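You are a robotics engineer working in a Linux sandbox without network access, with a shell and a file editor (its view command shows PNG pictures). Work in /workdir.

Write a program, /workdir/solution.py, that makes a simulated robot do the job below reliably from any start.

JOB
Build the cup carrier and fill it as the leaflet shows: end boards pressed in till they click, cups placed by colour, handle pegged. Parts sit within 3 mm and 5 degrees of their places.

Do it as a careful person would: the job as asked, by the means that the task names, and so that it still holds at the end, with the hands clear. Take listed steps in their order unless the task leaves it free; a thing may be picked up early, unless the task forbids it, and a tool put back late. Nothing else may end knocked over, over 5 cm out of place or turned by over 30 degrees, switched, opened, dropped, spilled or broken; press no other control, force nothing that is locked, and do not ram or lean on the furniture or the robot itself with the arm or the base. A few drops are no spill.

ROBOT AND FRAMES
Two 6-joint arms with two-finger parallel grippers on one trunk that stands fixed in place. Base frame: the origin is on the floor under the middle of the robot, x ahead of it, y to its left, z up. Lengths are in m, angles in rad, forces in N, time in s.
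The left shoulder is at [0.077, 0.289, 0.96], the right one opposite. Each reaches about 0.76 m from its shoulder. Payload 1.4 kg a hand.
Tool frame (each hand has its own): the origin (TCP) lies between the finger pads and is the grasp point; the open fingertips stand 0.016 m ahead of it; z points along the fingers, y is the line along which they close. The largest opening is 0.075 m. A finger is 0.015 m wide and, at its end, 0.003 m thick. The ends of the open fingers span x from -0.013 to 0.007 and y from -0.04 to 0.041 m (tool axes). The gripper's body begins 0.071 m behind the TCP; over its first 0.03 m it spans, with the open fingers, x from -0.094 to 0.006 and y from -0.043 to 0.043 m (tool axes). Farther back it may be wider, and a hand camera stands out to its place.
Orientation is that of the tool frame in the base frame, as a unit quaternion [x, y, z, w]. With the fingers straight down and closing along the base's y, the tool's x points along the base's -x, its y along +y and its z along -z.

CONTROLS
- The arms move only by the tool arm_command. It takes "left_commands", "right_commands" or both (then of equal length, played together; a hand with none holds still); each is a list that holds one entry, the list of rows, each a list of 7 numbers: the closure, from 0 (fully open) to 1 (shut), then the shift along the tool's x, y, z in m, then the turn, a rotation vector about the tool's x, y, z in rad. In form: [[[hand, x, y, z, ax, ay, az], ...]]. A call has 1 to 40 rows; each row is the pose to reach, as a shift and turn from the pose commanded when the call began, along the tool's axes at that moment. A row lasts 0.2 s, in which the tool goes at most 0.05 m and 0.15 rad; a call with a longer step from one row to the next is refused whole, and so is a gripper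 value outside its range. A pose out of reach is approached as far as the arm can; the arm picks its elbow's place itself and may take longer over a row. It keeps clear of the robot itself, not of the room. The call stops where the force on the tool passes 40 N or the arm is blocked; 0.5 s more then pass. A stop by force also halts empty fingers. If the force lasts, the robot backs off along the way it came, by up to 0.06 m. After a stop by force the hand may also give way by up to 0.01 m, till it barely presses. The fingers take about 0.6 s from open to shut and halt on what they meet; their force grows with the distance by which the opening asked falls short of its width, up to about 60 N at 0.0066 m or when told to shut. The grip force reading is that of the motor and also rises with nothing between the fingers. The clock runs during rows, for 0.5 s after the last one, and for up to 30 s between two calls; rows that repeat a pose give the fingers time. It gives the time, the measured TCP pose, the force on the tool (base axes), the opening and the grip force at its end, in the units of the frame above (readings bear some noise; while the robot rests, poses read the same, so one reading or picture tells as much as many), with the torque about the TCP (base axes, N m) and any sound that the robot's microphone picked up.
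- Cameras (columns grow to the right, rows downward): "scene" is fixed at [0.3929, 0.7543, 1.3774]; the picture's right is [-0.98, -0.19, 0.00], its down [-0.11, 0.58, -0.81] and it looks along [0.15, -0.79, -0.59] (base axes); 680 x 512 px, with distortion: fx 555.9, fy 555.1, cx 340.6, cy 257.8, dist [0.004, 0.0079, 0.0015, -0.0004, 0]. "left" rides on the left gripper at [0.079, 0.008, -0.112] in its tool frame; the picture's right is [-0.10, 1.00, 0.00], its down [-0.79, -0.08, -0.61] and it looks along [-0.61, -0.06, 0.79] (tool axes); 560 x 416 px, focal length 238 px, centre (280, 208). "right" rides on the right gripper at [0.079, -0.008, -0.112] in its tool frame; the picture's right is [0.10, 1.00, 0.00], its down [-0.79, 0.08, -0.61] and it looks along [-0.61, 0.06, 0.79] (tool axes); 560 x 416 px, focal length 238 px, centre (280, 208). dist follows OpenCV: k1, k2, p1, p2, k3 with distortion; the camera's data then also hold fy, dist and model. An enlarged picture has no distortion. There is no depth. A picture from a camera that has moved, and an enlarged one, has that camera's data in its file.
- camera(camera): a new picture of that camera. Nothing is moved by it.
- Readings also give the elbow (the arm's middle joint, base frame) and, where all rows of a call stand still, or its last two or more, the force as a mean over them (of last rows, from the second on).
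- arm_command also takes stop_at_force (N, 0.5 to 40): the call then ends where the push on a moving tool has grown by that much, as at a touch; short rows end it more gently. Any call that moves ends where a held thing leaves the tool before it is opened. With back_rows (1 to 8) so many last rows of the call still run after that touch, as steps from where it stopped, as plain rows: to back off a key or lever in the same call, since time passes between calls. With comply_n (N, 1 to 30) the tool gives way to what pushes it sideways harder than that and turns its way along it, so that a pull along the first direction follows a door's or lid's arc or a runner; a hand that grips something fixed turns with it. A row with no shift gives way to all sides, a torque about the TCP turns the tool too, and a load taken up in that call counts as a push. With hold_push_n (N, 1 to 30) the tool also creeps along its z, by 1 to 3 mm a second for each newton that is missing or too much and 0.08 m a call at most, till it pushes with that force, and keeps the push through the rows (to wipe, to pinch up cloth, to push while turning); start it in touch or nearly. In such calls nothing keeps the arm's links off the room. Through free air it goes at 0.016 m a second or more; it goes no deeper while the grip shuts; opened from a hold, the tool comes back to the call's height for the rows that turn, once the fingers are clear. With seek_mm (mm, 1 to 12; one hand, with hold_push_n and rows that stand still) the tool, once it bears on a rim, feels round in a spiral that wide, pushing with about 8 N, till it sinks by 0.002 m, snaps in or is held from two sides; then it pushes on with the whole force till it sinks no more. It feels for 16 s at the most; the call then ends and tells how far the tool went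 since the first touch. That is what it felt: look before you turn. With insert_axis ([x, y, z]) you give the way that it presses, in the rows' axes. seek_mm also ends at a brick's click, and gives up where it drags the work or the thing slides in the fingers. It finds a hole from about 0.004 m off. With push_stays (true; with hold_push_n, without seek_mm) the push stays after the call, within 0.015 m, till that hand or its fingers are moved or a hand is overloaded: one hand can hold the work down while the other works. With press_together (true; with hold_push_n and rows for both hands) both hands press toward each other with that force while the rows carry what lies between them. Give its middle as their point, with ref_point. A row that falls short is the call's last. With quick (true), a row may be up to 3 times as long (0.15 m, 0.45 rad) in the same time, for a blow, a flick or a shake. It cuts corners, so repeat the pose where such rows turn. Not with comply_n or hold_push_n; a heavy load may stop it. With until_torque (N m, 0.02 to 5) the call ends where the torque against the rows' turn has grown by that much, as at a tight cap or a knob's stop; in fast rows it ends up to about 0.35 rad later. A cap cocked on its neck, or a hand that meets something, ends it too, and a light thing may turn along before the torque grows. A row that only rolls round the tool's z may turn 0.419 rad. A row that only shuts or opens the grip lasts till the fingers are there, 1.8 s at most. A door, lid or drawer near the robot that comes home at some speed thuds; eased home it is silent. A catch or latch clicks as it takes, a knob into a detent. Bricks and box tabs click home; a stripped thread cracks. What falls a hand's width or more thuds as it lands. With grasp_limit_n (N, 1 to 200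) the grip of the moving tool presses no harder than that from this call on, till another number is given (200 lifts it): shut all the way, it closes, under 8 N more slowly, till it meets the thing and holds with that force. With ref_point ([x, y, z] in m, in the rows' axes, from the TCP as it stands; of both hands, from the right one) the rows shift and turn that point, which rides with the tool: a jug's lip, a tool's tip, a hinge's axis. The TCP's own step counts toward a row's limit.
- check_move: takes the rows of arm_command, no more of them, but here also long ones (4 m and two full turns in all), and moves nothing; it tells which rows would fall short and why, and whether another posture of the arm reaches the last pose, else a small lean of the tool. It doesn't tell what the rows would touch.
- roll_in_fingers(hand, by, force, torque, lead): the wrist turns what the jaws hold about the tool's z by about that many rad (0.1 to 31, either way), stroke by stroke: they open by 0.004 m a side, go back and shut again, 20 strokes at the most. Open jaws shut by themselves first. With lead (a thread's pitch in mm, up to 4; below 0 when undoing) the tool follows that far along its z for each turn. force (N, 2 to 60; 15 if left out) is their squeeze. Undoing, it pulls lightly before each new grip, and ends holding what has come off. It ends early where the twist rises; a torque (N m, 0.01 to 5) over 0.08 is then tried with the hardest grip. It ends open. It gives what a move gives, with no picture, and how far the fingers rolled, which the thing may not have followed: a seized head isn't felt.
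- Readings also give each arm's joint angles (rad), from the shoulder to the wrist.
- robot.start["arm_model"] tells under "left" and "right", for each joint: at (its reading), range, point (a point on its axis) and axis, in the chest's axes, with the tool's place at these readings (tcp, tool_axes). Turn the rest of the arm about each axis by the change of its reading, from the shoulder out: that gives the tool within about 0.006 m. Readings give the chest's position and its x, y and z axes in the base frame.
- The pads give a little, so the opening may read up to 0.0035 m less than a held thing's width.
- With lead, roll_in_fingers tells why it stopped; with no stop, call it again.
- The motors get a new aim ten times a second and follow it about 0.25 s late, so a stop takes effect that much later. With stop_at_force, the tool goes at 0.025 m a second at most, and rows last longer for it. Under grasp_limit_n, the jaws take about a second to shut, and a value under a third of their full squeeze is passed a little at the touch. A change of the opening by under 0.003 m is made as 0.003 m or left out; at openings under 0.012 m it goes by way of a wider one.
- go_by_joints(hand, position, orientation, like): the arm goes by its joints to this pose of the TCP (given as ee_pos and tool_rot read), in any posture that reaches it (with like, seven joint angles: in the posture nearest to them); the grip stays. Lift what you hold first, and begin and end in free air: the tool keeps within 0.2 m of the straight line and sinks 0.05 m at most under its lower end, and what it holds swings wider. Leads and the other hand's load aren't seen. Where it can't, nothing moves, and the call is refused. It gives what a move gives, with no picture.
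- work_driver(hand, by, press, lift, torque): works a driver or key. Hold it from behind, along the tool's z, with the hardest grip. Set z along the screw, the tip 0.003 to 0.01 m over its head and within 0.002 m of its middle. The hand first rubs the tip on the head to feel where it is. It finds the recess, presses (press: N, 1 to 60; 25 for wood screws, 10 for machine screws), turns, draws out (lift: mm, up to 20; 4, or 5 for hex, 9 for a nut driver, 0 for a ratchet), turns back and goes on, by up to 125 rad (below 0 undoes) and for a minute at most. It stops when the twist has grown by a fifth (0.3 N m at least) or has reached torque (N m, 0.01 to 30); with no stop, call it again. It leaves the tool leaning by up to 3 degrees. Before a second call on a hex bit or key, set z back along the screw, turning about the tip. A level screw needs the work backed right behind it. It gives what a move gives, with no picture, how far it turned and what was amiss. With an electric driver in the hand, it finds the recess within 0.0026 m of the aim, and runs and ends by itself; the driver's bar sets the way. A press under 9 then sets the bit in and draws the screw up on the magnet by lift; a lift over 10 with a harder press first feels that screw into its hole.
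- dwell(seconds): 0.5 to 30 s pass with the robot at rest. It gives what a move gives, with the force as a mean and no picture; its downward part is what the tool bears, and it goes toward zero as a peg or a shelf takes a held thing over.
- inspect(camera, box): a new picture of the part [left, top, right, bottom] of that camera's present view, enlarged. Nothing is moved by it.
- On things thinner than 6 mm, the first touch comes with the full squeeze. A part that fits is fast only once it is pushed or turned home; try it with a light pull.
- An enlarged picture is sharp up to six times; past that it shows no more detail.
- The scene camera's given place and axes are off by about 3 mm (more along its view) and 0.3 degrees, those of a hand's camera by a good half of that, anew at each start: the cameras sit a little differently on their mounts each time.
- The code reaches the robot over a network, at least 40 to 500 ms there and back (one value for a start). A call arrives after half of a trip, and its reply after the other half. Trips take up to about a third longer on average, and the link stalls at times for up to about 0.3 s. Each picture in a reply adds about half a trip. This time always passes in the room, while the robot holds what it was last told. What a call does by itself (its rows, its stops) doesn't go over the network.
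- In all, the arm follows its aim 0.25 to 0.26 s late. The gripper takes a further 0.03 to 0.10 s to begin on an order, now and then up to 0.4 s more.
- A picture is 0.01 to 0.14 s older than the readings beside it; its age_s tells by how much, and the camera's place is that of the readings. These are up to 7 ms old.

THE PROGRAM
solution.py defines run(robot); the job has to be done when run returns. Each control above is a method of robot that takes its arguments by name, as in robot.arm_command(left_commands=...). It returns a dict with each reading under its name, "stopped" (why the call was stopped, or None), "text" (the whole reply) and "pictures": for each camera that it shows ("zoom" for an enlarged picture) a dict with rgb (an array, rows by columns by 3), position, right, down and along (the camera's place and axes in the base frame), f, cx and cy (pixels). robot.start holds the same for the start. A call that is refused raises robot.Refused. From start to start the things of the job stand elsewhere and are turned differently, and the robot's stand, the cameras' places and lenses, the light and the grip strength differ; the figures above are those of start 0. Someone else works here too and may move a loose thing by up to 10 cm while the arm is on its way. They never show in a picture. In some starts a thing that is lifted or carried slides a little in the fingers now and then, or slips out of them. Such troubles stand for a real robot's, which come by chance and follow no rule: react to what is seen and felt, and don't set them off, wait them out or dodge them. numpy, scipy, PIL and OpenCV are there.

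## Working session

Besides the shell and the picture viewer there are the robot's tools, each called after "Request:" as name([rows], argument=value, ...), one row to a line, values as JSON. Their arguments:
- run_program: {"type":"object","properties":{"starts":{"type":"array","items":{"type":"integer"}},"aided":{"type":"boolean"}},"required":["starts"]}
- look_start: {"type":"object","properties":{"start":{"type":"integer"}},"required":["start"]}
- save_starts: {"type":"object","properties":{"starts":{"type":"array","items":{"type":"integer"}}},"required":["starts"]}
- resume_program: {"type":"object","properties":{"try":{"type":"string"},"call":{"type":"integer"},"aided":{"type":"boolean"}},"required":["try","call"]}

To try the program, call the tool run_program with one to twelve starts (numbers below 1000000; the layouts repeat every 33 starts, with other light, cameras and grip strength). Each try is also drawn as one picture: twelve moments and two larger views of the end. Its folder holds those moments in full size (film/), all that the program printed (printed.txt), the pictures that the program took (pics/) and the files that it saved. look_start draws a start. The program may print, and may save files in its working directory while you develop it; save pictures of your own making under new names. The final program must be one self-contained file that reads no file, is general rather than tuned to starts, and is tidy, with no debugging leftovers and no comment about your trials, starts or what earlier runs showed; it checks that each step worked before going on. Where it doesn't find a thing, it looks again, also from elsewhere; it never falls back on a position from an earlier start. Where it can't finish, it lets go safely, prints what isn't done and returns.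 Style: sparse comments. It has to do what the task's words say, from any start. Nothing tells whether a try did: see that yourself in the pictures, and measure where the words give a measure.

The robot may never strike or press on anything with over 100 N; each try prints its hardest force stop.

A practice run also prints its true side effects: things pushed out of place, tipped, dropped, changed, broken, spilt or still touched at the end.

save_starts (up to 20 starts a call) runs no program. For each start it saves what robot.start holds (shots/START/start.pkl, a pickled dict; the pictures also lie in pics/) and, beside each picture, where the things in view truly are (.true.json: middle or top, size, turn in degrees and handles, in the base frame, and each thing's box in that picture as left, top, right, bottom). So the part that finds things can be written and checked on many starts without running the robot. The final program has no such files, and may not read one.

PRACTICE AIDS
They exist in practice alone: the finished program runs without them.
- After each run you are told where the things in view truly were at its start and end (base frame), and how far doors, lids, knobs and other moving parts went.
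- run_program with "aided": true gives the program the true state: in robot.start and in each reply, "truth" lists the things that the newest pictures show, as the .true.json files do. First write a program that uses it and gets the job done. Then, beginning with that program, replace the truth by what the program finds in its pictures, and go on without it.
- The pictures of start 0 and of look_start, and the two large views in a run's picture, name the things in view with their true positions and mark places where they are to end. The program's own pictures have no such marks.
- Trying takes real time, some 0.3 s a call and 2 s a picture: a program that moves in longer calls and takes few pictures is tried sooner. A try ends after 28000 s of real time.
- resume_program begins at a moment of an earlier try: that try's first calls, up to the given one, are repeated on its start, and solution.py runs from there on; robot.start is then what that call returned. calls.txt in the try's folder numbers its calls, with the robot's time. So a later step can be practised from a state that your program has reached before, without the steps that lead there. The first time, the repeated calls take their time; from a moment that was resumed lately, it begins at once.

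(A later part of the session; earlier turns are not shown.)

```bash
cd /workdir; cat dev/src/f_hand.py dev/src/g_survey.py dev/src/h_stock.py
```

```text
# ---------------------------------------------------------------- one arm with its hand and camera

OPEN = 0.075
LASH = np.array([2.1, 2.0, 0.8, 0.0, 0.9, 0.8]) * 1e-3
STIFFNESS = np.array([80.0, 80, 80, 20, 20, 20])
FRICTION = np.array([4.9, 3, 7, 5.3, 7.2, 6.6]) * 1e-3
FRICTION_PER_REACH = np.array([0, 25, 0, 0, 0, 0]) * 1e-3
CLOSE_ENOUGH = np.array([1.0, 1.2, 1.5, 2, 3, 3]) * 1e-3
ERRORS = np.r_[[0.003] * 3, 0.007, 0.007, 0.003, 0.01, 0.015, 0.015, [0.04] * 3, [0.0014] * 3, [0.002] * 3]


class Stopped(Failed):
    pass


class Hand:
    """Keeps the tool's true pose, from the readings and what the pictures showed to be amiss with them."""

    def __init__(self, robot, name, side):
        self.robot, self.name, self.side = robot, name, side
        self.tool = Node(name, play=spread(2.5, 2.5, 0.4, 0.4))
        self.eye = Node('camera', parent=self.tool)
        self.fingers = [Node('finger', shape, parent=self.tool) for shape in FINGERS]
        self.gripper = self.fingers + [Node('palm', shape, parent=self.tool) for shape in (PALM, BOOM)]
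        self.limbs = [Node('limb', shape) for shape in LIMBS]
        self.body = self.gripper + self.limbs
        self.frame, self.offsets, self.slack = np.eye(4), np.zeros(6), np.eye(4)
        self.way, self.push = np.zeros(6), np.zeros(3)
        self.sag = np.zeros(6)
        self.closure, self.load, self.cloth = 0.0, None, None
        self.read(robot.start)
        self.goal, self.aim = self.q, self.tool.T
        self.picture = robot.start['pictures'][name]
        self.mount = self.eye.T = inv(self.tool.T) @ camera_pose(self.picture)

    def set_errors(self, errors):
        errors, shoulder = errors * ERRORS, shift(0.06, 0.3 * self.side, 0.96)
        self.frame, self.offsets = shoulder @ untwist(errors[:6]) @ inv(shoulder), errors[6:12]
        self.eye.T = self.mount @ untwist(errors[12:])

    def pose_at(self, q):
        return self.frame @ forward(self.side, q + self.offsets) @ self.slack

    def joints_for(self, T):
        return backward(self.side, inv(self.frame) @ T @ inv(self.slack), self.offsets)

    def limbs_at(self, q):
        return [self.frame @ F for F in links(self.side, q + self.offsets)[1:4]]

    def read(self, reply):
        """The joint readings are coarse, so the tool's pose is used to sharpen them."""
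        q = np.delete(reply[self.name + '_joint angles'], 2)
        T = pose(reply[self.name + '_ee_pos'], Rotation.from_quat(reply[self.name + '_tool_rot']).as_matrix())
        F, weight = forward(self.side, q), np.array([6, 6, 6, 1, 1, 1])
        miss = np.r_[T[:3, 3] - F[:3, 3], twist(T @ inv(F))[3:]]
        J = joint_rates(self.side, q) * weight[:, None]
        self.q = q + np.linalg.solve(J.T @ J + np.eye(6), J.T @ (miss * weight)) - LASH * self.way
        self.width = float(reply[self.name + '_grip_width'])
        self.force = np.array(reply[self.name + '_ft_force'])
        self.refresh()

    def refresh(self):
        self.tool.T = self.pose_at(self.q)
        for finger, side in zip(self.fingers, (-1, 1)):
            finger.T = shift(y=side * self.width / 2)
        for limb, T in zip(self.limbs, self.limbs_at(self.q)):
            limb.T = T

    def trust(self):
        """Takes the tool's pose, as a fit has left it, for the true one."""
        self.slack = self.slack @ inv(self.pose_at(self.q)) @ self.tool.T

    def hull(self, width):
        return np.vstack([FINGERS[0].dots - EY * width / 2, FINGERS[1].dots + EY * width / 2, PALM.dots, BOOM.dots])

    def jump(self, T):
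        """Goes by the robot's own path to a pose as it is read; for free air only."""
        q = backward(self.side, T)[0]
        self.way = np.where(abs(q - self.goal) > 0.03, np.sign(q - self.goal), self.way)
        self.read(self.robot.go_by_joints(hand=self.name, position=T[:3, 3].tolist(), like=np.insert(q, 2, 0).tolist(),
                                          orientation=Rotation.from_matrix(T[:3, :3]).as_quat().tolist()))
        self.goal, self.aim = q, T

    def send(self, poses, **options):
        rows, last, text = [], self.aim, ''
        for T in poses:
            step = twist(inv(last) @ T)
            n = int(max(norm(step[:3]) / 0.048, norm(step[3:]) / 0.14)) + 1
            rows += [between(last, T, (k + 1) / n) for k in range(n)]
            last = T
        for k in range(0, len(rows), 40):
            chunk = [[self.closure, *twist(inv(self.aim) @ T).tolist()] for T in rows[k:k + 40]]
            reply = self.robot.arm_command(**{self.name + '_commands': [chunk]}, **options)
            self.aim = rows[k:k + 40][-1]
            self.read(reply)
            text += reply['text']
            spy_reply(self, reply)  #DBG
            if reply['stopped']:
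                self.goal, self.aim, self.push = self.q, forward(self.side, self.q), np.zeros(3)
                raise Stopped(f'the {self.name} arm was stopped: {reply["stopped"]}')
        return text

    def drive(self, path, pace=1.0, push=(0, 0, 0), free=True):
        """Eases the joints along a path, leading them by what friction holds back and by what `push` (N) needs."""
        path = np.vstack([self.q if free else self.goal, path])
        path = np.vstack([path[0]] + [np.linspace(a, b, int(abs(b - a).max() / 0.05) + 2)[1:]
                                      for a, b in zip(path, path[1:])])
        poses = [forward(self.side, q) for q in path]
        steps = np.array([twist(inv(a) @ b) for a, b in zip(poses, poses[1:])])
        effort = np.r_[0, np.cumsum(np.maximum(norm(steps[:, :3], axis=1) / 0.035, norm(steps[:, 3:], axis=1) / 0.1)
                                    + 1e-9)] / pace
        u = np.linspace(0, 1, int(max(1.5 * effort[-1], norm(push - self.push) / 2.5)) + 3)[1:]
        u = u * u * (3 - 2 * u)
        rows = np.array([np.interp(u * effort[-1], effort, column) for column in path.T]).T
        aims, run = [], np.zeros(6)
        for q, change, s in zip(rows, np.diff(np.vstack([path[0], rows]), axis=0), u):
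            self.way = np.clip(self.way + change / 2e-3, -1, 1)
            run = np.where(run * change >= 0, run, 0) + change
            rates = joint_rates(self.side, q)[:3]
            drag = (FRICTION + FRICTION_PER_REACH * norm(rates[:, 0])) * np.sign(run) * (abs(run) > CLOSE_ENOUGH)
            strain = rates.T @ (self.push + s * (push - self.push)) / STIFFNESS
            aims.append(forward(self.side, np.clip(q + self.sag + drag + strain, Q_LOW + 0.004, Q_HIGH - 0.004)))
        self.goal, self.push = path[-1], np.array(push, float)
        text = self.send(aims)
        if free:
            self.sag += [0.25, 0.45, 0.45, 0.45, 0.25, 0.25] * np.clip(self.goal - self.q, -0.012, 0.012) * (drag != 0)
            self.sag = np.clip(self.sag, -0.03, 0.03)
        return text

    def straight(self, T, start):
        start = self.pose_at(start)
        count = int(norm(T[:3, 3] - start[:3, 3]) / 0.01) + 1
        q = self.joints_for(np.array([between(start, T, (k + 1) / count) for k in range(count)]))[0]
        return np.clip(q, Q_LOW, Q_HIGH)

    def slide(self, T, pace=0.3, push=(0, 0, 0), free=True):
        return self.drive(self.straight(T, self.q if free else self.goal), pace, push, free)

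    def relax(self):
        self.goal = self.q
        self.drive(self.q, free=False)

    def open(self, width):
        self.closure = float(np.clip(1 - width / OPEN, 0, 1))
        return self.send([self.aim] * 2)

    def view(self, focus=None):
        """A picture, enlarged about the points `focus` as far as the camera has them in view."""
        p = self.picture
        size = np.array(p['rgb'].shape[1::-1])
        P = apply(inv(self.eye.world()), np.zeros((0, 3)) if focus is None else focus)
        uv = np.clip(p['f'] * P[:, :2] / np.maximum(P[:, 2:], 0.02) + [p['cx'], p['cy']], 0, size)
        part = max((np.ptp(uv, axis=0) + 24) / size) if len(uv) else 1
        if part > 0.9:
            picture = self.robot.camera(camera=self.name)['pictures'][self.name]
        else:
            half = max(part, 0.22) * size / 2
            middle = np.clip((uv.min(0) + uv.max(0)) / 2, half, size - half)
            box = np.round(np.r_[middle - half, middle + half]).astype(int).tolist()
            picture = self.robot.inspect(camera=self.name, box=box)['pictures']['zoom']
        view = View(picture, self.eye, self.gripper[:3], self.cloth)
        self.cloth = view.cloth
        return view
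# ---------------------------------------------------------------- the first look round

SURVEY = [(0.35, 0.10, 1.01, -10, 6, 0), (0.44, 0.12, 1.04, -15, 28, 0), (0.46, 0.30, 1.04, 0, 28, 0),
          (0.36, 0.34, 1.01, 5, 0, 0), (0.42, 0.24, 0.98, -90, 12, 0), (0.40, 0.12, 1.0, 60, 0, -20),
          (0.33, 0.36, 1.0, -50, 35, 0)]
PARKED = (0.28, 0.48, 1.0, 0, 0, 0)


def stance(hand, numbers):
    return hanging(*np.multiply(numbers, [1, hand.side, 1, hand.side, 1, hand.side]))


def calibrate(hands, base, sightings):
    """Fits the arms' errors and the base's place to sightings (hand, joints, camera pose from the base, doubt)."""
    start = base.T
    weights = [np.linalg.cholesky(inv(0.3 * doubt + np.diag(spread(0.4, 0.4, 0.07, 0.07) ** 2))).T
               for *_, doubt in sightings]

    def misses(x):
        for hand, errors in zip(hands, x[3:].reshape(2, -1)):
            hand.set_errors(errors)
        base.T = start @ flat(*x[:3] * 0.03, 0)
        return np.r_[np.concatenate([keep * W @ twist(inv(base.T @ seen) @ hand.pose_at(q) @ hand.eye.T)
                                     for (hand, q, seen, _), W, keep in zip(sightings, weights, kept)]), x]

    kept, x = np.ones(len(sightings)), np.zeros(3 + 2 * len(ERRORS))
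    while True:
        x = least_squares(misses, x, method='lm', ftol=1e-3).x
        errors = norm(misses(x)[:-len(x)].reshape(-1, 6), axis=1)
        spy('calibration', errors.round(1), round(x @ x))  #DBG
        if errors.max() < 6:
            return kept.sum(), x @ x
        kept[errors.argmax()] = 0


def sighting(hand, q, view, base):
    fit = Fit([view], [base], [base], {view.eye: spread(15, 15, 2, 2)})
    if evidence([view], [base], [base], fit) > 0.65 and fit.support([base])[1] > 40:
        return [(hand, q, inv(base.T) @ view.eye.T, fit.covariance)]
    return []


def survey(hands, base):
    """Takes pictures all over the table, and learns from the base in them how each arm is off."""
    shots, sightings = [], []
    for hand in hands:
        hand.slack = np.eye(4)
        hand.jump(stance(hand, PARKED))
    for hand in hands:
        for numbers in SURVEY:
            hand.jump(stance(hand, numbers))
            shots.append((hand, hand.q, hand.view().freeze()))
        hand.jump(stance(hand, PARKED))
    for hand in hands:
        for _, q, view in (shot for shot in shots if shot[0] is hand):
            found = Node('base', BASE)
            if search([view], found, [found], [], ANYWHERE * [0.8, 0.45], 0.014, math.pi, spread(15, 15, 4, 5), 3) > 0.75:
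                if not sightings:
                    base.T = flat(*found.T[:2, 3], yaw_of(found.T))
                found.T = found.T @ turn(z=0 if found.T[:, 0] @ base.T[:, 0] > 0 else math.pi)
                sightings += sighting(hand, q, view, found)
            if sum(s[0] is hand for s in sightings) > 1:
                break
    for final in (False, False, True):
        if len({s[0] for s in sightings}) < 2:
            return None
        kept, strain = calibrate(hands, base, sightings)
        for hand, q, view in shots:
            view.eye.T = hand.pose_at(q) @ hand.eye.T
        if not final:
            sightings = [s for shot in shots for s in sighting(*shot, base)]
    for hand in hands:
        hand.refresh()
    fair = kept >= max(7, len(sightings) - 2) and strain < 90 and min(
        sum(s[0] is hand for s in sightings) for hand in hands) > 2
    return [view for *_, view in shots] if fair else None
# ---------------------------------------------------------------- what is on the table

LOOSE = spread(3, 0, 0, 2)
IN_RACK = np.array([2 * MM, 0.5 * MM, 0, 1.5 * DEG, 0, 0.4 * DEG])
LYING = {BAR: shift(z=8 * MM), PEG: shift(z=6.8 * MM) @ turn(y=math.pi / 2)}
SILL = Shape(block(0, 24, -210, 210, 0, 1), 'white')


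def loose(name, shape, T=None):
    return Node(name, shape, LYING.get(shape), Node('foot', T=T, play=LOOSE))


def seated(T, parent, play):
    node = Node('seat', T=T, parent=parent, play=play)
    node.seat = T
    return node


def hunt(views, node, known, bounds):
    """Looks for a loose thing; tells the evidence for the place that it gives it."""
    level, period = {BASE: (14, 180), BAR: (12, 180), STAND: (29, 180), PEG: (7, 360)}.get(node.shape, (66, 0))
    return search(views, node.parent, [node], known, bounds, level * MM, period * DEG, spread(8, 0, 0, 8))


def find_leaflet(views, leaflet, known, bounds):
    best = 0, None
    sill = Node('sill', SILL, parent=leaflet.parent)
    spots = lattice(bounds)
    white = overhead(views, 'white', spots, TABLE + 5 * MM, known)
    cloth = np.maximum(overhead(views, 'cloth', spots, TABLE, known), 0)
    for yaw in np.arange(-40, 41, 1.5):
        strip = np.zeros((231, 231), np.float32)
        strip[116:126, 10:221] = 1 / 2110
        strip = cv2.warpAffine(strip, cv2.getRotationMatrix2D((115, 115), yaw, 1), strip.shape)
        score = cv2.filter2D(white, -1, strip) + cv2.filter2D(cloth, -1, strip[::-1, ::-1].copy())
        k = np.unravel_index(score.argmax(), score.shape)
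        best = max(best, (score[k], flat(*spots[k], yaw * DEG)), key=lambda b: b[0])
    if best[0] > 0:
        leaflet.parent.T = best[1]
        Fit(views, [leaflet], known, {leaflet.parent: spread(10, 0, 0, 3)})
    return best[0]


class Stock:
    """The things of the job, as the survey's pictures show them."""

    def __init__(self, views, base):
        self.bounds, self.base = table_bounds(views), base
        self.rack = loose('rack', RACK)
        names = ['long slat'] * 3 + ['cross slat'] * 2 + ['end board'] * 2
        self.plates = [Node(name, shape, parent=seated(shift(0, (k - 3) * 36 * MM, 6 * MM), self.rack.parent, IN_RACK))
                       for k, (name, shape) in enumerate(zip(names, [LONG] * 3 + [CROSS] * 2 + [END] * 2))]
        self.cups = [loose(hue + ' cup', CUPS[hue]) for hue in ('green', 'blue', 'white') for _ in range(2)]
        self.bar, self.stand = loose('handle bar', BAR), loose('peg block', STAND)
        self.leaflet, self.pegs = loose('leaflet', LEAFLET), [loose('peg', PEG) for _ in range(2)]
        self.things = [base]
        self.enter(search(views, self.rack.parent, self.plates, self.things, self.bounds, 0.04, 2 * math.pi),
                   self.rack, *self.plates)
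        self.enter(find_leaflet(views, self.leaflet, self.things, self.bounds), self.leaflet)
        for node in [*self.cups, self.bar, self.stand]:
            self.enter(hunt(views, node, self.things, self.bounds), node)
        holes = [shift(x * MM, 0, 30 * MM) for x in (-25, 25)]
        for peg in self.pegs:
            standing = [Node('peg', PEG, parent=seated(T, self.stand.parent, spread(0.3, 0.3, 1, 0))) for T in holes]
            worth = [evidence(views, [n], self.things + [n], Fit(views, [n], self.things + [n], {}, FINE))
                     for n in standing]
            k = int(np.argmax(worth))
            spy('standing', worth)  #DBG
            if worth[k] > 0.4:
                peg.parent, peg.T = standing[k].parent, np.eye(4)
                holes.pop(k)
                self.enter(worth[k], peg)
            else:
                self.enter(hunt(views, peg, self.things, self.bounds), peg)

    def enter(self, worth, *nodes):
        spy(nodes[0].name, round(worth, 2), nodes[0].middle())  #DBG
        if worth < 0.35:
            raise Failed(f'the {nodes[0].name} was not found')
        self.things += nodes
```

```bash
cd /workdir; cat dev/src/i_plan.py dev/dbg.py dev/off.py dev/t12.py dev/t15.py dev/t25.py
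```

```text
# ---------------------------------------------------------------- where a hand can go

FAR_OFF = 0.03
TIGHT = 3.5 * MM


class Space:
    """How far a hand, with what it carries, stays from the things, the table and the rest of the robot."""

    def __init__(self, hand, things, other=None):
        self.hand = hand
        self.things = cKDTree(np.vstack([n.dots() for n in things]))
        self.other = other and cKDTree(np.vstack([n.dots() for n in other.body]))
        self.trunk = cKDTree(TRUNK.dots)

    def gap(self, q, hull, floor=TABLE):
        X = apply(self.hand.pose_at(q), hull)
        arm = np.vstack([X[::3]] + [apply(T, s.dots) for s, T in zip(LIMBS, self.hand.limbs_at(q))])
        gaps = [FAR_OFF, X[:, 2].min() - floor, nearest(self.things, X), nearest(self.things, arm[len(X) // 3:]),
                nearest(self.trunk, X[::3], 0.015)]
        return min(gaps + [nearest(self.other, arm, 0.025)] if self.other else gaps)

    def passes(self, path, hull, least):
        legs = [np.linspace(a, b, int(abs(b - a) @ [30, 30, 25, 18, 15, 8]) + 2) for a, b in zip(path, path[1:])]
        return all(self.gap(q, hull) >= least for q in sorted(np.vstack(legs), key=lambda q: q[1] * 977 % 1))


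def nearest(tree, X, margin=0.0):
    return tree.query(X, distance_upper_bound=FAR_OFF + margin)[0].min() - margin


def raised(hand, q, height):
    """Joint angles that take the tool straight up, or as nearly so as the wrist allows."""
    T = shift(z=height) @ hand.pose_at(q)
    outward = np.cross(unit((T[:3, 3] - hand.limbs_at(q)[0][:3, 3]) * [1, 1, 0]), EZ)
    tilts = [pose(T[:3, 3], pose(r=outward * a)[:3, :3] @ T[:3, :3]) for a in np.arange(0, 0.9, 0.03)]
    joints, margin = hand.joints_for(np.array(tilts))
    return joints[np.argmax(margin > 0.03)] if margin.max() > 0.03 else q


def route(space, start, goal, hull):
    """Joint-space stations of a clear way, or None."""
    hand, random = space.hand, np.random.default_rng(0)
    ends = min(space.gap(start, hull), space.gap(goal, hull))
    for least in (0.025, 0.015, 0.008):
        if space.passes([start, goal], hull, max(least, min(0.01, ends)) if ends > least else 0.012):
            return [goal]
        ups, downs = ([raised(hand, q, h) for h in (0, 0.04, 0.08, 0.13, 0.19)] for q in (start, goal))
        ups, downs = ([(k, q) for k, q in enumerate(column) if space.gap(q, hull) >= least
                       and space.passes(column[:k + 1], hull, min(0.6 * ends, least))] for column in (ups, downs))
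        pairs = sorted(itertools.product(ups, downs), key=lambda p: p[0][0] + p[1][0])
        for (i, up), (k, down) in pairs:
            if space.passes([up, down], hull, least):
                return [up][:i] + [down][:k] + [goal]
        for (i, up), (k, down) in pairs[::-1][:3] * 12:
            via = np.clip((up + down) / 2 + random.normal([0, -0.3, 0, 0.1, 0, 0], 0.25), Q_LOW + 0.1, Q_HIGH - 0.1)
            if space.passes([up, via, down], hull, least):
                return [up][:i] + [via] + [down][:k] + [goal]
    return None


# ---------------------------------------------------------------- how each part is taken and put in

class Grasp:
    def __init__(self, T, width, cost):
        self.T, self.width, self.cost = T, width * MM, cost


class Kind:
    """A part's grasps, the spare opening at either end, its symmetry, and the stroke that puts it in."""

    def __init__(self, grasps, spare, squeeze, turns, hover, mouths, push, way=-EZ):
        self.grasps = sorted(grasps, key=lambda g: g.cost)
        self.spare, self.squeeze, self.push, self.way = np.array(spare) * MM, squeeze, push, way
        self.turns = np.array([turn(z=2 * math.pi * k / turns) for k in range(turns)])
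        self.hover, self.mouths = hover * MM, np.array(mouths) * MM


def by_the_tips(x, low, lean, heading=0):
    """A grasp whose lower fingertip corner is at the height `low`, with the tips' middle at x along its heading."""
    T = hanging(0, 0, 0, 0, lean)
    tips = apply(T, [[6.5 * MM, 0, 16 * MM], [-5 * MM, 0, 16 * MM]])
    return turn(z=heading * DEG) @ shift(x * MM - tips[:, 0].mean(), 0, low * MM - tips[:, 2].min()) @ T


KINDS = {
    LONG: Kind([Grasp(by_the_tips(x, 28, lean), 6, abs(x) / 30 + abs(lean - 5) / 25)
                for x in (-62, 0, 58) for lean in (-15, 0, 10, 20, 32)], (18, 14), 60, 2, 45, [8], 6),
    CROSS: Kind([Grasp(by_the_tips(x, low, lean), 8, abs(x) / 40 + abs(lean - 5) / 25 + low / 10 - 2.2)
                 for x, low in ((-31, 22), (26, 22), (36, 27), (42, 29)) for lean in (-15, -7, 0, 8, 18, 30)],
                (11, 11), 200, 2, 45, [42, 21], 8),
    END: Kind([Grasp(by_the_tips(-4 + lean / 3, low, lean), 8, abs(lean - 5) / 20 + 0.3 * (low < 90))
               for low in (72, 96) for lean in (-15, -7, 0, 8, 16, 26)]
              + [Grasp(by_the_tips(-3 + lean / 4, 103, lean, 90), 37, 1.5 + abs(lean - 15) / 20)
                 for lean in (-10, 0, 10, 20, 30, 40)], (13, 13), 200, 2, 65, [42, 21], 35),
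    BAR: Kind([Grasp(by_the_tips(-109 + lean / 30, -5.5, lean), 14, abs(lean - 35) / 15) for lean in (35, 42)]
              + [Grasp(by_the_tips(108, -5.5, lean, 180), 14, abs(lean) / 15) for lean in (-20, -10, 0, 10)]
              + [Grasp(by_the_tips(x, -5.5, lean), 14, 5) for x in (-50, 0) for lean in (0, 15, 30)],
              (22, 12), 200, 2, 45, [219, 33], 6, EX),
    PEG: Kind([Grasp(hanging(0, 0, 17 * MM, 0, lean) @ shift(x=2 * MM, z=-11 * MM), 13.6, abs(lean) / 60)
               for lean in (-105, -90, -72, -58, -48, -20, 0, 20, 40, 68, 78, 90, 105, 120)],
              (18, 8), 40, 24, 45, [24], 6),
    **{shape: Kind([Grasp(by_the_tips(-3 + lean / 5, 56, lean), 48.6, abs(lean - 12) / 20)
                    for lean in (-12, 0, 12, 23, 34, 44)], (18, 6), 25, 24, 45, [42], 2) for shape in CUPS.values()}}

PLACES = {
    LONG: [shift(0, y * MM, 6 * MM) for y in (-PITCH, 0, PITCH)],
    CROSS: [flat(x * MM, 0, math.pi / 2, 14 * MM) for x in (-31, 31)],
    END: [flat(x * MM, 0, math.pi / 2, 6 * MM) for x in (-93, 93)],
    **{CUPS[hue]: [shift(x * MM, 31 * MM, 14 * MM), shift(-x * MM, -31 * MM, 14 * MM)]
       for hue, x in (('blue', -PITCH), ('white', 0), ('green', PITCH))},
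    BAR: [shift(z=(6 + HOLE_Z) * MM)],
    PEG: [shift(x * MM, 0, (14 + HOLE_Z) * MM) for x in (-PEG_X, PEG_X)]}


class Option:
    """One way to be at a part with a grasp: the part's pose as the grasp takes it, and the stroke that leads there."""

    def __init__(self, part, tool, back, joints, cost):
        self.part, self.tool, self.back, self.joints, self.cost = part, tool, back, joints, cost
        self.checked = False


def options(hand, poses, grasp, way, stroke):
    """What the arm can reach of the part's poses, coming along `way` (in the part's axes; None for from above)."""
    backs = -stroke * (np.tile(-EZ, (len(poses), 1)) if way is None else poses[:, :3, :3] @ way)
    tools = np.repeat((poses @ grasp)[:, None], int(stroke / 0.02) + 2, 1)
    tools[..., :3, 3] += np.linspace(0, 1, tools.shape[1])[:, None] * backs[:, None]
    joints, margin = hand.joints_for(tools)
    margin = margin.min(1)
    cost = 10 * np.maximum(0.3 - margin, 0) + 0.3 * abs(joints[:, 0, 5]) + 0.8 * abs(joints[:, 0, 4] - math.pi / 2)
    return [Option(poses[k], tools[k, 0], backs[k], joints[k], cost[k]) for k in np.flatnonzero(margin > 0.035)]


def cheapest(choices, space, hull, limit=np.inf):
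    """The option of least cost, with nearness to other things counted in."""
    while choices:
        best = min(choices, key=lambda o: o.cost)
        if best.cost >= limit:
            break
        if best.checked:
            return best
        best.checked, gap = True, FAR_OFF
        for q in best.joints:
            gap = min(gap, space.gap(q, hull, TABLE - 0.01))
            if gap < TIGHT:
                break
        best.gap, best.cost = gap, best.cost + (np.inf if gap < TIGHT else 0.05 / gap - 0.05 / FAR_OFF) * 0.5
    return None


def alike(node, T):
    """The poses of a part at T that can't be told apart."""
    turns = KINDS[node.shape].turns
    return T @ (turns if T[2, 2] > 0.7 else turns[::12])


def plan(spaces, node, goals, put_spaces=None, start=None, loose_goal=False):
    """The best (cost, hand, grasp, pick, put) to bring a part to one of the goals, or None."""
    kind, best = KINDS[node.shape], None
    starts = alike(node, node.world() if start is None else start)
    ends = np.vstack([alike(node, T) for T in goals])
    way, stroke = (None, kind.hover) if loose_goal else (kind.way, kind.mouths[0] + 0.02)
    for space, put_space in zip(spaces, put_spaces or spaces):
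        hand = space.hand
        for grasp in kind.grasps:
            limit = (best[0] if best else np.inf) - grasp.cost
            picks, puts = options(hand, starts, grasp.T, None, kind.hover), options(hand, ends, grasp.T, way, stroke)
            put = picks and cheapest(puts, put_space, hand.hull(grasp.width + kind.spare[1]), limit)
            pick = put and cheapest(picks, space, hand.hull(grasp.width + kind.spare[0]), limit - put.cost)
            if pick:
                best = grasp.cost + pick.cost + put.cost, hand, grasp, pick, put
    return best
import glob,pickle,json,sys,time
exec(open("/workdir/dev/spy.py").read())
for f in sorted(glob.glob('/workdir/dev/src/*.py')): exec(compile(open(f).read(),f,'exec'),globals())
np.set_printoptions(precision=4,suppress=True,linewidth=190)
def load(s): return pickle.load(open(f'/workdir/shots/{s}/start.pkl','rb'))
def truth(s):
    T={}
    for c in ['scene','left','right']:
        for t in json.load(open(f'/workdir/shots/{s}/pics/000_{c}.true.json'))['things']: T[(t['name'],tuple(t['centre']))]=t
    return list(T.values())
def tnodes(tr):
    N={}
    g=lambda n:[t for t in tr if t['name']==n]
    t=g('carrier base')[0];N['base']=Node('base',BASE,flat(*t['centre'][:2],t['yaw']*DEG))
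    L=g('long slat');C=g('cross slat')
    pts=np.array([t['centre'][:2] for t in sorted(L+C,key=lambda t:t['centre'][1])]);d=unit(pts[-1]-pts[0]);yaw=math.atan2(d[1],d[0])-math.pi/2
    c=pts.mean(0)+d*.036
    N['rack']=Node('rack',RACK,flat(*c,yaw))
    for i,s in enumerate([LONG]*3+[CROSS]*2+[END]*2): N[f'p{i}']=Node(f'p{i}',s,shift(0,(i-3)*.036,.006),N['rack'])
    t=g('handle bar')[0];N['bar']=Node('bar',BAR,flat(*t['centre'][:2],t['yaw']*DEG,.738))
    for i,t in enumerate(g('tall tea cup')): N[f'c{i}']=Node(f'c{i}',CUPS['white'],flat(*t['centre'][:2],0))
    return N
def draw(view,nodes,hiders,sc=2,fit=None,gain=.7):
    im=cv2.resize((255*(view.rgb/255.)**gain).astype(np.uint8),None,fx=sc,fy=sc,interpolation=cv2.INTER_CUBIC)
    for o in ([o for o in fit.lines if o.view is view] if fit else [Outline(view,n,hiders,7) for n in nodes]):
        if not len(o.X):continue
        o.aim()
        for i,(u,a,s) in enumerate(zip(o.uv,o.along,o.span)):
            col=(0,255,255) if not fit else (0,255,0) if o.hold[i]>.4 else (255,0,255)
            p,q=[tuple(np.round(((u+k*a*s*.2+.5)*sc-.5)*16).astype(int)) for k in (-1,1)]
            cv2.line(im,p,q,col,1,cv2.LINE_AA,4)
    return im
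def grid(ims,cols,f='/workdir/dev/v/a.png'):
    h=max(i.shape[0] for i in ims);w=max(i.shape[1] for i in ims)
    ims=[np.pad(i,((0,h-i.shape[0]),(0,w-i.shape[1]),(0,0))) for i in ims]
    while len(ims)%cols: ims.append(ims[0]*0)
    cv2.imwrite(f,np.vstack([np.hstack(ims[i:i+cols]) for i in range(0,len(ims),cols)])[...,::-1])
def tw(T): d=twist(T); return np.round(np.r_[d[:3]*1e3,d[3:]/DEG],2)
from dbg import *
class R0:
    def __init__(s,n): s.start=load(n)
def world(n):
    r=R0(n);H=[Hand(r,'left',1),Hand(r,'right',-1)]
    for h in H: h.q=h.goal=backward(h.side,stance(h,PARKED))[0];h.refresh()
    S=Stock.__new__(Stock);tr=truth(n);N=tnodes(tr)
    S.base=loose('base',BASE,N['base'].T);S.rack=loose('rack',RACK,N['rack'].T)
    S.plates=[Node(nm,s,parent=seated(shift(0,(k-3)*.036,.006),S.rack.parent,IN_RACK)) for k,(nm,s) in enumerate(zip('LLLXXEE',[LONG]*3+[CROSS]*2+[END]*2))]
    C=[N[k].T for k in N if k[0]=='c'];rng=np.random.default_rng(n);rng.shuffle(C)
    S.cups=[loose('c',CUPS[h],T) for T,h in zip(C,['blue','green','white']*2)]
    S.bar=loose('B',BAR,shift(z=-.008)@N['bar'].T);S.pegs=[]
    for t in tr:
        if t['name']=='handle peg':
            p=loose('p',PEG,flat(*t['centre'][:2],rng.uniform(0,7)));S.pegs.append(p)
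            if not t['tilt']: p.T=shift(z=.03)
    S.things=[S.base,S.rack,*S.plates,*S.cups,S.bar,*S.pegs]
    return H,S
if __name__=='__main__':
  for n in range(int(sys.argv[1]),33,2):
    H,S=world(n);t=time.time();out=''
    if len(sys.argv)>2: S.base.parent.T=flat(*eval(sys.argv[2]),yaw_of(S.base.parent.T))
    free={k:list(v) for k,v in PLACES.items()}
    for p in [*S.plates,*S.cups,S.bar,*S.pegs]:
        if not free[p.shape]: continue
        sp=[Space(h,[x for x in S.things if x is not p]) for h in H];B=S.base.world()
        b=plan(sp,p,[B@T for T in free[p.shape]])
        k=0
        if b: k=int(np.argmin([norm((B@T)[:3,3]-b[4].part[:3,3]) for T in free[p.shape]]));out+=f' {p.name}{b[1].name[0]}{b[0]:<4.1f}'
        else:
            K=KINDS[p.shape]
            pk=any(cheapest(options(s.hand,alike(p,p.world()),G.T,None,K.hover),s,s.hand.hull(G.width+K.spare[0])) for s in sp for G in K.grasps)
            pt=any(cheapest(options(s.hand,np.vstack([alike(p,B@T) for T in free[p.shape]]),G.T,K.way,K.mouths[0]+.02),s,s.hand.hull(G.width+K.spare[1])) for s in sp for G in K.grasps)
            out+=f' {p.name}'+('-' if pk else 'P')+('-' if pt else 'Q')+'***'
        p.T=np.eye(4);p.parent=Node('s',T=free[p.shape].pop(k),parent=S.base.parent)
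    print(f'{n:2d} {B[0,3]:.2f} {B[1,3]:5.2f} {wrap(yaw_of(B)/DEG,180):4.0f}',out,round(time.time()-t),flush=True)
from sf import *
from t11 import Fake,SS
def views(n):
    r=Fake(n);B,L=pickle.load(open(f'sv{n}.pkl','rb'));V=[]
    for o,(T,body,cl) in zip(r.out,L):
        e=Node('e',T=T);V.append(View(o['p'],e,[Node('g',s,t,e) for s,t in zip(FINGERS+[PALM],body)],cl))
    return Node('base',BASE,B),V
if __name__=='__main__':
    b,V=views(21)
    def tri(*obs):
        A=np.zeros((3,3));c=np.zeros(3)
        for i,u in obs:
            T=V[i].eye.T;d=unit(T[:3,:3]@V[i].rays(u));M=np.eye(3)-np.outer(d,d);A+=M;c+=M@T[:3,3]
        return np.linalg.solve(A,c)
    print(tri((8,(165,125)),(9,(290,144)),(10,(304,262))),tri((8,(333,173)),(9,(461,162)),(10,(467,267))),tri((8,(306,272)),(13,(197,231))),tri((9,(282,264)),(13,(124,273))))
    ims=[]
    for n in (21,14):
        b,V=views(n);sp=lattice(np.array([[.15,-.6],[1,.58]]))
        for hue,z in(('wood',.778),('white',.745),('blue',.802)):
            ims.append(np.repeat((127+127*overhead(V,hue,sp,z,[b]))[::-1,::-1,None],3,2).astype(np.uint8))
    grid([cv2.resize(i,None,fx=.75,fy=.75) for i in ims],3)
from t12 import *
def nodes(n):
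    L=pickle.load(open(f'map{n}.pkl','rb'));S=[BASE]+[LONG]*3+[CROSS]*2+[END]*2+[RACK]+[CUPS[h] for h in('blue','blue','green','green','white','white')]+[BAR,STAND]
    return [Node(l[0],s,l[2]) for l,s in zip(L,S)]
def crop(v,N,hid,pts,sz=330,plain=False):
    uv=v.project(pts);c=(uv.min(0)+uv.max(0))/2;h=max(np.ptp(uv,axis=0))/2+8;sc=sz/(2*h)
    im=draw(v,[] if plain else N,hid,sc);x,y=np.round((c-h)*sc).astype(int)+200
    return np.pad(im,((200,600),(200,600),(0,0)))[y:y+sz,x:x+sz]
def best(V,n,hid,k=0): return sorted(V,key=lambda v:-v.shows(n,hid)[0])[k]
if __name__=='__main__':
    ims=[]
    for n in (21,15):
        b,V=views(n);N=nodes(n)
        for i,k in ((16,0),(16,2),(11,0),(4,0)):
            v=best(V,N[i],N,k);ims.append(crop(v,[N[i]] if i!=4 else [N[8]],N,N[i if i!=4 else 8].dots()))
    grid(ims,4)
from t12 import *
import dbg
for n in SS[int(sys.argv[1])::2]:
    t=time.time();log=[];dbg.spy=lambda *a:log.append(a)
    b,V=views(n);base=loose('base',BASE,b.T);tr=truth(n);off=b.T[:2,3]-[x for x in tr if x['name']=='carrier base'][0]['centre'][:2]
    try:S=Stock(V,base)
    except Failed as e: print(n,e,log);continue
    print(n,[(a[0],np.round(a[1],2).tolist()) for a in log if a[0] in('standing','peg','leaflet','peg block')],[round(1e3*min([norm(p.middle()[:2]-off-x['centre'][:2]) for x in tr if 'peg' in x['name']] or [1])) for p in S.pegs],round(time.time()-t),flush=True)
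    pickle.dump(dict(bounds=S.bounds,T=[(x.name,x.world()) for x in S.things]),open(f'st{n}.pkl','wb'))
    if n in(21,14,5,28): cv2.imwrite(f'v/l{n}.png',np.hstack([draw(V[i],[S.leaflet]+S.pegs+[S.stand],S.things,1) for i in (9,)])[...,::-1])
```

View /workdir/start0/pics/000_scene.png

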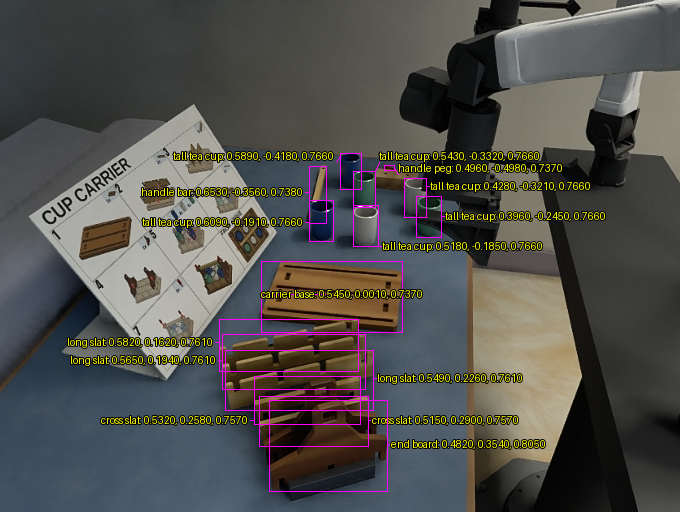

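```bash
cd /workdir; ls runs runs/011_start1 runs/011_start1/* | head -80; cat solution.py; cat dev/spy.py; ls dev/v; nproc; free -g
```

```text
runs/011_start1/calls.txt
runs/011_start1/film.png
runs/011_start1/printed.txt
runs/011_start1/solution.py
runs/011_start1/z.pkl

runs:
002_start1
004_start8
005_start8
006_start0
006_start16
006_start23
007_start8
008_start1
008_start23
008_start5
009_start1
010_start1
011_start0
011_start1
011_start12
011_start14
011_start15
011_start16
011_start21
011_start28
011_start3
011_start5
012_start1
012_start14
013_start1
013_start14
013_start5
014_start1
015_start1

runs/011_start1:
calls.txt
film
film.png
pics
printed.txt
solution.py
z.pkl

runs/011_start1/film:
00_0s.png
01_6s.png
02_11s.png
03_23s.png
04_28s.png
05_35s.png
06_40s.png
07_45s.png
08_51s.png
09_63s.png
10_69s.png
11_71s.png

runs/011_start1/pics:
000_left.json
000_left.png
000_right.json
000_right.png
000_scene.json
000_scene.png
006_left.json
006_left.png
009_left.json
009_left.png
013_left.json
013_left.png
016_left.json
016_left.png
020_left.json
020_left.png
024_left.json
024_left.png
027_left.json
import sys; sys.path.insert(0,'/workdir/dev')
from dbg import *
def run(robot):
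    H=L,R=[Hand(robot,'left',1),Hand(robot,'right',-1)]
    b=Node('base',BASE);V=survey(H,b);base=loose('base',BASE,b.T);S=Stock(V,base)
    def tru(name):
        t=[t for t in robot.camera(camera='scene')['truth'] if t['name']==name];return (t[0]['centre'],t[0]['yaw']) if t else None
    print(tru('carrier base'),base.world()[:2,3],yaw_of(base.world())/DEG)
    B=base.world();h=L
    G=hanging(0,.031,.014,-90+yaw_of(B)*0,0)@shift(z=-.016)
    for f,D in((6,flat(-.03,.0,0,0)),(12,flat(0,.03,0,0)),(12,flat(0,0,.3,0)),(20,flat(.03,-.02,-.3,0))):
        T=B@G;h.open(.05);h.drive(h.joints_for(shift(z=.1)@T)[0]);h.slide(shift(z=.01)@T);h.slide(shift(z=-.002)@T,free=False);h.relax()
        h.drive(h.goal,push=-EZ*f,free=False);T0=h.tool.T.copy();print('press',f,h.force,tw(inv(T)@T0))
        h.slide(B@D@G,.15,push=-EZ*f,free=False);print(' asked',tw(D),'went',tw(inv(B)@h.tool.T@inv(T0)@B),h.force)
        B=h.tool.T@inv(T0)@B;B=flat(*B[:2,3],yaw_of(B));h.relax();h.slide(shift(z=.1)@h.tool.T);print('  ',tru('carrier base'),B[:2,3],yaw_of(B)/DEG)
    L.jump(stance(L,PARKED))
    h=R;P=S.bar.world();print(tru('handle bar'));d=P[:3,1]*np.sign(P[0,1]);hd=math.atan2(d[1],d[0])/DEG
    for lean,z,off in((30,.002,.025),):
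        p=P[:3,3]+d*off;T=hanging(p[0],p[1],TABLE+z,hd,lean)@shift(-.0065,0,-.016);print(h.joints_for(T))
        h.drive(h.joints_for(shift(z=.13)@T)[0]);h.slide(shift(z=.01)@T);h.slide(T);print(tw(inv(T)@h.tool.T),h.force)
        T=pose(-d*.055)@T;h.slide(T,.15);print(tw(inv(T)@h.tool.T),h.force);h.slide(pose(d*.01)@T);h.slide(pose(d*.01+EZ*.13)@T);print(tru('handle bar'))
import os,time,pickle
def spy(*a): print('  .',*a,flush=True)
def spy_reply(hand,reply): pass
a.png
b.png
l14.png
l21.png
l28.png
l5.png
m0.png
m12.png
m18.png
m24.png
m30.png
m6.png
2
               total        used        free      shared  buff/cache   available
Mem:               3           0           3           0           0           3
Swap:              0           0           0
```

```bash
cd /workdir/dev; export OMP_NUM_THREADS=1; (timeout 500 python off.py 0 > o0 2>&1 &) ; timeout 500 python off.py 1 > o1 2>&1; sleep 5; sort -n o0 o1
```

```text
 0 0.55  0.00    2  Ll2.7  Ll3.6  Ll5.6  Xl6.4  XPQ*** El3.3  E-Q*** cr3.2  cr3.1  cr2.1  c--*** cl4.5  cr3.8  BPQ*** pr6.4  p-Q*** 4
 1 0.45 -0.01    9  Ll1.9  Ll2.0  Ll3.2  Xl4.7  XP-*** El4.6  El1.7  cr2.8  cr1.7  cr1.1  cr4.2  cr5.4  cr2.5  BPQ*** pr9.4  p--*** 7
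 2 0.47  0.02   -1  Ll1.8  Ll2.0  Ll2.6  Xl4.7  X--*** El3.5  El4.1  cr2.7  cr2.4  cr1.1  cr4.3  cl4.4  cr2.4  B-Q*** pr6.4  pr14.4 7
 3 0.52 -0.05   10  Ll2.7  Ll3.6  L--*** Xl5.5  XP-*** El4.6  E--*** cr2.5  cr4.1  cr1.8  cr4.5  c--*** cr2.6  BPQ*** pr6.2  p-Q*** 5
 4 0.52 -0.02   80  Ll2.7  Ll5.6  L--*** Xl4.5  XP-*** El4.4  E--*** cr2.5  cr3.0  cr1.8  c-Q*** c-Q*** cr3.7  BP-*** pr6.8  p--*** 4
 5 0.54  0.09   87  Ll2.0  Ll2.8  L-Q*** Xl4.4  X--*** El3.7  E-Q*** cl3.6  cl3.7  cr3.2  c-Q*** c-Q*** cl4.0  Br6.0  pr4.6  p--*** 4
 6 0.47  0.05  -32  Ll1.8  Ll1.8  Ll1.7  Xl4.7  X--*** El2.7  El4.0  cl3.0  cr3.6  cl1.1  c--*** cl5.1  cr2.6  BPQ*** pr9.1  p--*** 8
 7 0.47 -0.02  -83  Ll2.1  Ll2.7  Ll3.4  Xl4.7  X--*** El3.5  El7.2  cr2.1  cr3.8  cl1.5  c--*** cr5.3  cr2.5  B--*** pr7.6  pr6.6  8
 8 0.47  0.02   17  Ll1.8  Ll2.0  Ll3.3  Xl4.6  X--*** El3.4  El4.5  cr2.1  cr4.1  cr1.6  cr4.6  cr4.6  cr2.6  BPQ*** p--*** pr3.1  8
 9 0.42  0.02  -11  Ll1.9  Ll1.9  Ll2.0  Xl4.7  X--*** El2.8  El3.4  cr2.3  cr4.7  cr1.2  cr4.3  cl4.2  cr2.5  B-Q*** p--*** p--*** 11
10 0.47 -0.02  -79  Ll1.9  Ll2.6  Ll3.3  Xl4.8  XP-*** El3.6  El4.6  cr2.6  cr3.4  cr1.4  c--*** c--*** cr2.6  B--*** pr10.1 p--*** 7
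11 0.52 -0.06    0  Ll2.5  Ll3.4  Ll5.4  Xl6.5  XP-*** El4.6  E--*** cr2.2  cr4.3  cr1.5  cr4.4  cr4.6  cr2.7  BPQ*** pr6.3  p-Q*** 5
12 0.42 -0.00  -83  Ll1.9  Ll1.9  Ll2.5  Xl4.5  X--*** El3.1  El3.5  cr2.2  cr3.0  cr1.3  cr6.7  cr4.9  cl2.4  Bl9.9  pr7.0  pr14.2 10
13 0.46  0.05  -35  Ll1.7  Ll1.7  Ll1.7  Xl4.7  X--*** El3.3  El3.3  cl2.9  cr3.4  cr2.1  c--*** c--*** cr2.7  BPQ*** pr9.0  8
14 0.36  0.03  -45  Ll1.7  Ll1.7  Ll1.7  Xl4.7  X--*** El3.0  El2.4  cr2.3  cr2.4  cr1.2  cr5.1  cr4.8  cr2.8  B-Q*** p--*** pr9.8  14
15 0.60 -0.06   -6  Ll5.3  Ll5.2  L--*** X--*** X-Q*** El4.5  E-Q*** cr4.0  c-Q*** cr2.5  c-Q*** c-Q*** cr5.1  B-Q*** pr6.5  p-Q*** 4
16 0.47 -0.02   38  Ll2.2  Ll3.0  L--*** Xl4.6  XP-*** El4.4  El3.0  cr2.1  cP-*** cr1.1  cr4.8  c--*** cr2.7  BPQ*** pr2.8  p--*** 6
17 0.46 -0.01  -18  Ll1.7  Ll1.8  Ll2.4  Xl4.7  X--*** El3.4  El4.0  cr2.4  cl2.9  cr1.2  cr4.6  cr4.8  cr3.7  BPQ*** pr6.7  pr13.6 7
18 0.42  0.07  -71  Ll1.8  Ll1.9  Ll1.8  Xl4.5  X--*** El3.1  El1.9  cr2.6  cr3.6  cr1.4  c--*** c--*** cr2.5  B--*** pr8.1  p--*** 8
19 0.49  0.01    5  Ll2.1  Ll2.7  Ll3.3  Xl4.8  X--*** El3.4  El8.2  cr2.2  cr4.4  cr1.6  cr4.4  cr7.4  cr3.7  BPQ*** pr9.6  p-Q*** 5
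20 0.39  0.02  -40  Ll1.7  Ll1.7  Ll1.6  Xl5.0  XP-*** El4.3  El5.3  cr2.1  cr2.2  cr1.0  c--*** cr10.0 cr2.8  B-Q*** pr10.9 p--*** 10
21 0.55  0.01  -15  Ll2.6  Ll3.4  Ll3.3  X--*** X-Q*** El3.1  E-Q*** cr3.0  c--*** cr2.3  c--*** cPQ*** cr4.0  BPQ*** pr7.1  pPQ*** 4
22 0.44  0.03  -74  Ll1.9  Ll1.9  Ll2.0  Xl4.5  X--*** El3.0  El3.5  cr2.1  cr3.2  cr2.8  c--*** cr7.0  cr2.6  BP-*** pr9.0  p--*** 7
23 0.48  0.04   -2  Ll1.8  Ll1.9  Ll2.4  Xl4.5  X--*** El3.5  El4.3  cr2.8  cr2.9  cr1.6  cl6.8  c--*** cr3.7  BPQ*** pr6.5  pP-*** 7
24 0.55  0.04  -75  Ll2.1  Ll3.6  Ll5.5  Xl4.8  X--*** El3.6  E--*** cr6.0  cr4.0  cr2.6  c-Q*** c-Q*** cl3.6  BP-*** pr9.2  p--*** 4
25 0.48  0.01    3  Ll1.9  Ll2.3  Ll3.3  Xl4.9  X--*** El3.6  El4.2  cr2.2  cr4.1  cr1.8  cr4.4  cl4.2  cr2.5  BPQ*** pr9.1  p--*** 8
27 0.54  0.00   13  Ll2.8  Ll3.8  Ll6.8  Xl5.2  XP-*** El3.8  E-Q*** cr2.8  cr2.5  cr2.1  c--*** cl4.6  cr3.9  B-Q*** pr3.0  p-Q*** 4
29 0.54  0.05  -30  Ll2.2  Ll2.2  Ll2.1  Xl6.4  XP-*** El5.1  E-Q*** cl2.9  cr5.9  cr2.5  c--*** c--*** cr6.1  BP-*** pr6.9  p-Q*** 4
31 0.47  0.04   13  Ll1.9  Ll1.9  Ll2.5  Xl4.5  XP-*** El4.0  El4.5  cr2.2  cr4.6  cr1.5  cr2.9  cr6.3  cl2.4  BPQ*** pr6.1  p--*** 7
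```

```bash
cd /workdir; head -c 1200 runs/015_start1/calls.txt; echo; tail -n 3 runs/015_start1/calls.txt | cut -c1-300; ls runs/015_start1/pics | tail -5; tail -n 12 runs/015_start1/printed.txt | cut -c1-250; du -sh runs; df -h . | tail -1; cat dev/t11.py dev/t26.py
```

```text
1 1.1 s go_by_joints
2 2.3 s go_by_joints
3 4.1 s go_by_joints
4 4.5 s camera
5 6.4 s go_by_joints
6 6.7 s camera
7 8.3 s go_by_joints
8 8.7 s camera
9 10.1 s go_by_joints
10 10.5 s camera
11 12.2 s go_by_joints
12 12.5 s camera
13 14.8 s go_by_joints
14 15.2 s camera
15 17.4 s go_by_joints
16 17.7 s camera
17 19.2 s go_by_joints
18 21.1 s go_by_joints
19 21.4 s camera
20 23.2 s go_by_joints
21 23.6 s camera
22 25.2 s go_by_joints
23 25.6 s camera
24 27.0 s go_by_joints
25 27.3 s camera
26 29.1 s go_by_joints
27 29.5 s camera
28 31.7 s go_by_joints
29 32.1 s camera
30 34.3 s go_by_joints
31 34.6 s camera
32 36.1 s go_by_joints
33 53.7 s camera
34 55.4 s arm_command
35 61.3 s arm_command
36 65.2 s arm_command
37 66.8 s arm_command
38 68.0 s arm_command
39 69.8 s arm_command
40 72.7 s arm_command
41 74.3 s arm_command
42 78.4 s arm_command
43 78.8 s camera
44 80.3 s arm_command
45 81.6 s arm_command
46 85.2 s arm_command
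47 86.7 s arm_command
48 88.0 s arm_command
49 90.1 s arm_command
50 93.0 s arm_command
51 95.1 s arm_command
52 99.1 s arm_command
53 99.5 s camera
54 101.0 s arm_command
55 102.5 s arm_command
56 106.2 s arm_command
57 107.6 s arm_command
58 108.9 s arm_command
59 
80 172.2 s arm_command
81 176.9 s arm_command
82 177.2 s camera
091_scene.png
093_scene.json
093_scene.png
102_scene.json
102_scene.png
   ([0.449, -0.005, 0.737], 9.0) [ 0.4429 -0.0074] 8.330384240148865
press 12 [ 1.3 -2.3 11.6] [ 1.58  1.09 -4.34 -0.04 -0.06 -0.02]
 asked [ 0.    0.    0.    0.    0.   17.19] went [ 2.21  6.2  -1.54  1.5  -0.27 16.81] [-1.6  2.9 12.9]
   ([0.449, -0.005, 0.737], 9.0) [ 0.4442 -0.001 ] 25.131886003230722
press 20 [ 1.9 -0.9 17.5] [-3.07  1.32 -3.3  -0.14 -0.76 -0.04]
 asked [ 30.   -20.     0.     0.     0.   -17.19] went [ -3.68  10.49  -1.13   7.17   5.15 -16.48] [-6.7 -2.6 22.5]
   ([0.449, -0.005, 0.737], 9.0) [0.4364 0.007 ] 8.962128545811577
([0.631, -0.345, 0.738], -85.0)
(array([-0.0758,  1.2425,  0.8253,  0.5348,  1.4992, -0.1064]), np.float64(0.41024252552442))
[-6.54 -2.39 -2.46  0.29 -0.64  0.05] [ 2.8 -0.4 -0.3]
[-15.42   0.12  -2.88   0.29  -2.64  -0.26] [ 1.8  0.2 -0.4]
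([0.605, -0.347, 0.738], -85.0)
482M	runs
/dev/vda        252G  2.0G   80G   3% /
from dbg import *
class Fake:
    def __init__(s,n): s.start,s.out=pickle.load(open(f'/workdir/runs/011_start{n}/z.pkl','rb'));s.i=-1
    def go_by_joints(s,hand,position,**k):
        if abs(position[1])>.45: return s.start
        s.i+=1;return s.out[s.i]['r']
    def camera(s,camera): return {'pictures':{camera:s.out[s.i]['p']}}
SS=(1,0,3,5,12,14,15,16,21,28)
if __name__=='__main__':
  for n in SS[int(sys.argv[1])::2]:
    t=time.time();r=Fake(n);H=[Hand(r,'left',1),Hand(r,'right',-1)];b=Node('base',BASE)
    V=survey(H,b);tr=[t for t in truth(n) if t['name']=='carrier base'][0]
    print(n,V is not None,(b.T[:2,3]-tr['centre'][:2])*1e3,round(wrap(yaw_of(b.T)/DEG-tr['yaw'],180),1),round(time.time()-t),table_bounds(V).ravel() if V else None)
    pickle.dump((b.T,[(v.eye.T,[(x.T) for x in v.body],v.cloth) for v in V or []]),open(f'sv{n}.pkl','wb'))
from off import *
H,S=world(14)
ORD=[(s,T) for s in (LONG,CROSS,END,CUPS['white'],CUPS['blue'],CUPS['green'],BAR,PEG) for T in PLACES[s]]
np.set_printoptions(precision=1)
# clearance of every grasp/turn in the base frame, all earlier parts (and all other cups) present
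placed=[Node('b',BASE,flat(0,0,0))];TAB=[]
for i,(s,T) in enumerate(ORD):
    K=KINDS[s];others=placed[:1]+[Node('x',s2,flat(0,0,0)@T2) for j,(s2,T2) in enumerate(ORD) if j!=i and (j<i or (s in CUPS.values() and s2 in CUPS.values()))]
    tree=cKDTree(np.vstack([n.dots() for n in others]));rows=[]
    for g in K.grasps:
        hull=H[0].hull(g.width+K.spare[1]);gs=[]
        for R in K.turns:
            P=flat(0,0,0)@T@R;back=-(P[:3,:3]@K.way)*(K.mouths[0]+.02)
            gap=min(min(nearest(tree,X),X[:,2].min()-TABLE,.03) for f in(0,.3) for X in [apply(pose(back*f)@P@g.T,hull)]);gs.append(gap)
            if gap>TIGHT: rows.append((g,T@R@g.T,back,gap))
        if i in(4,6,10,13,14): print(i,tw(g.T)[[0,2]],round(math.degrees(math.acos(-g.T[2,2]))),' '.join('%2d'%(x*1e3) for x in gs))
    TAB.append(rows)
pickle.dump([[(KINDS[ORD[i][0]].grasps.index(g),T,b,gap) for g,T,b,gap in r] for i,r in enumerate(TAB)],open('tab.pkl','wb'))
print(ORD[10][1][:3,3],ORD[14][1][:3,3])
```

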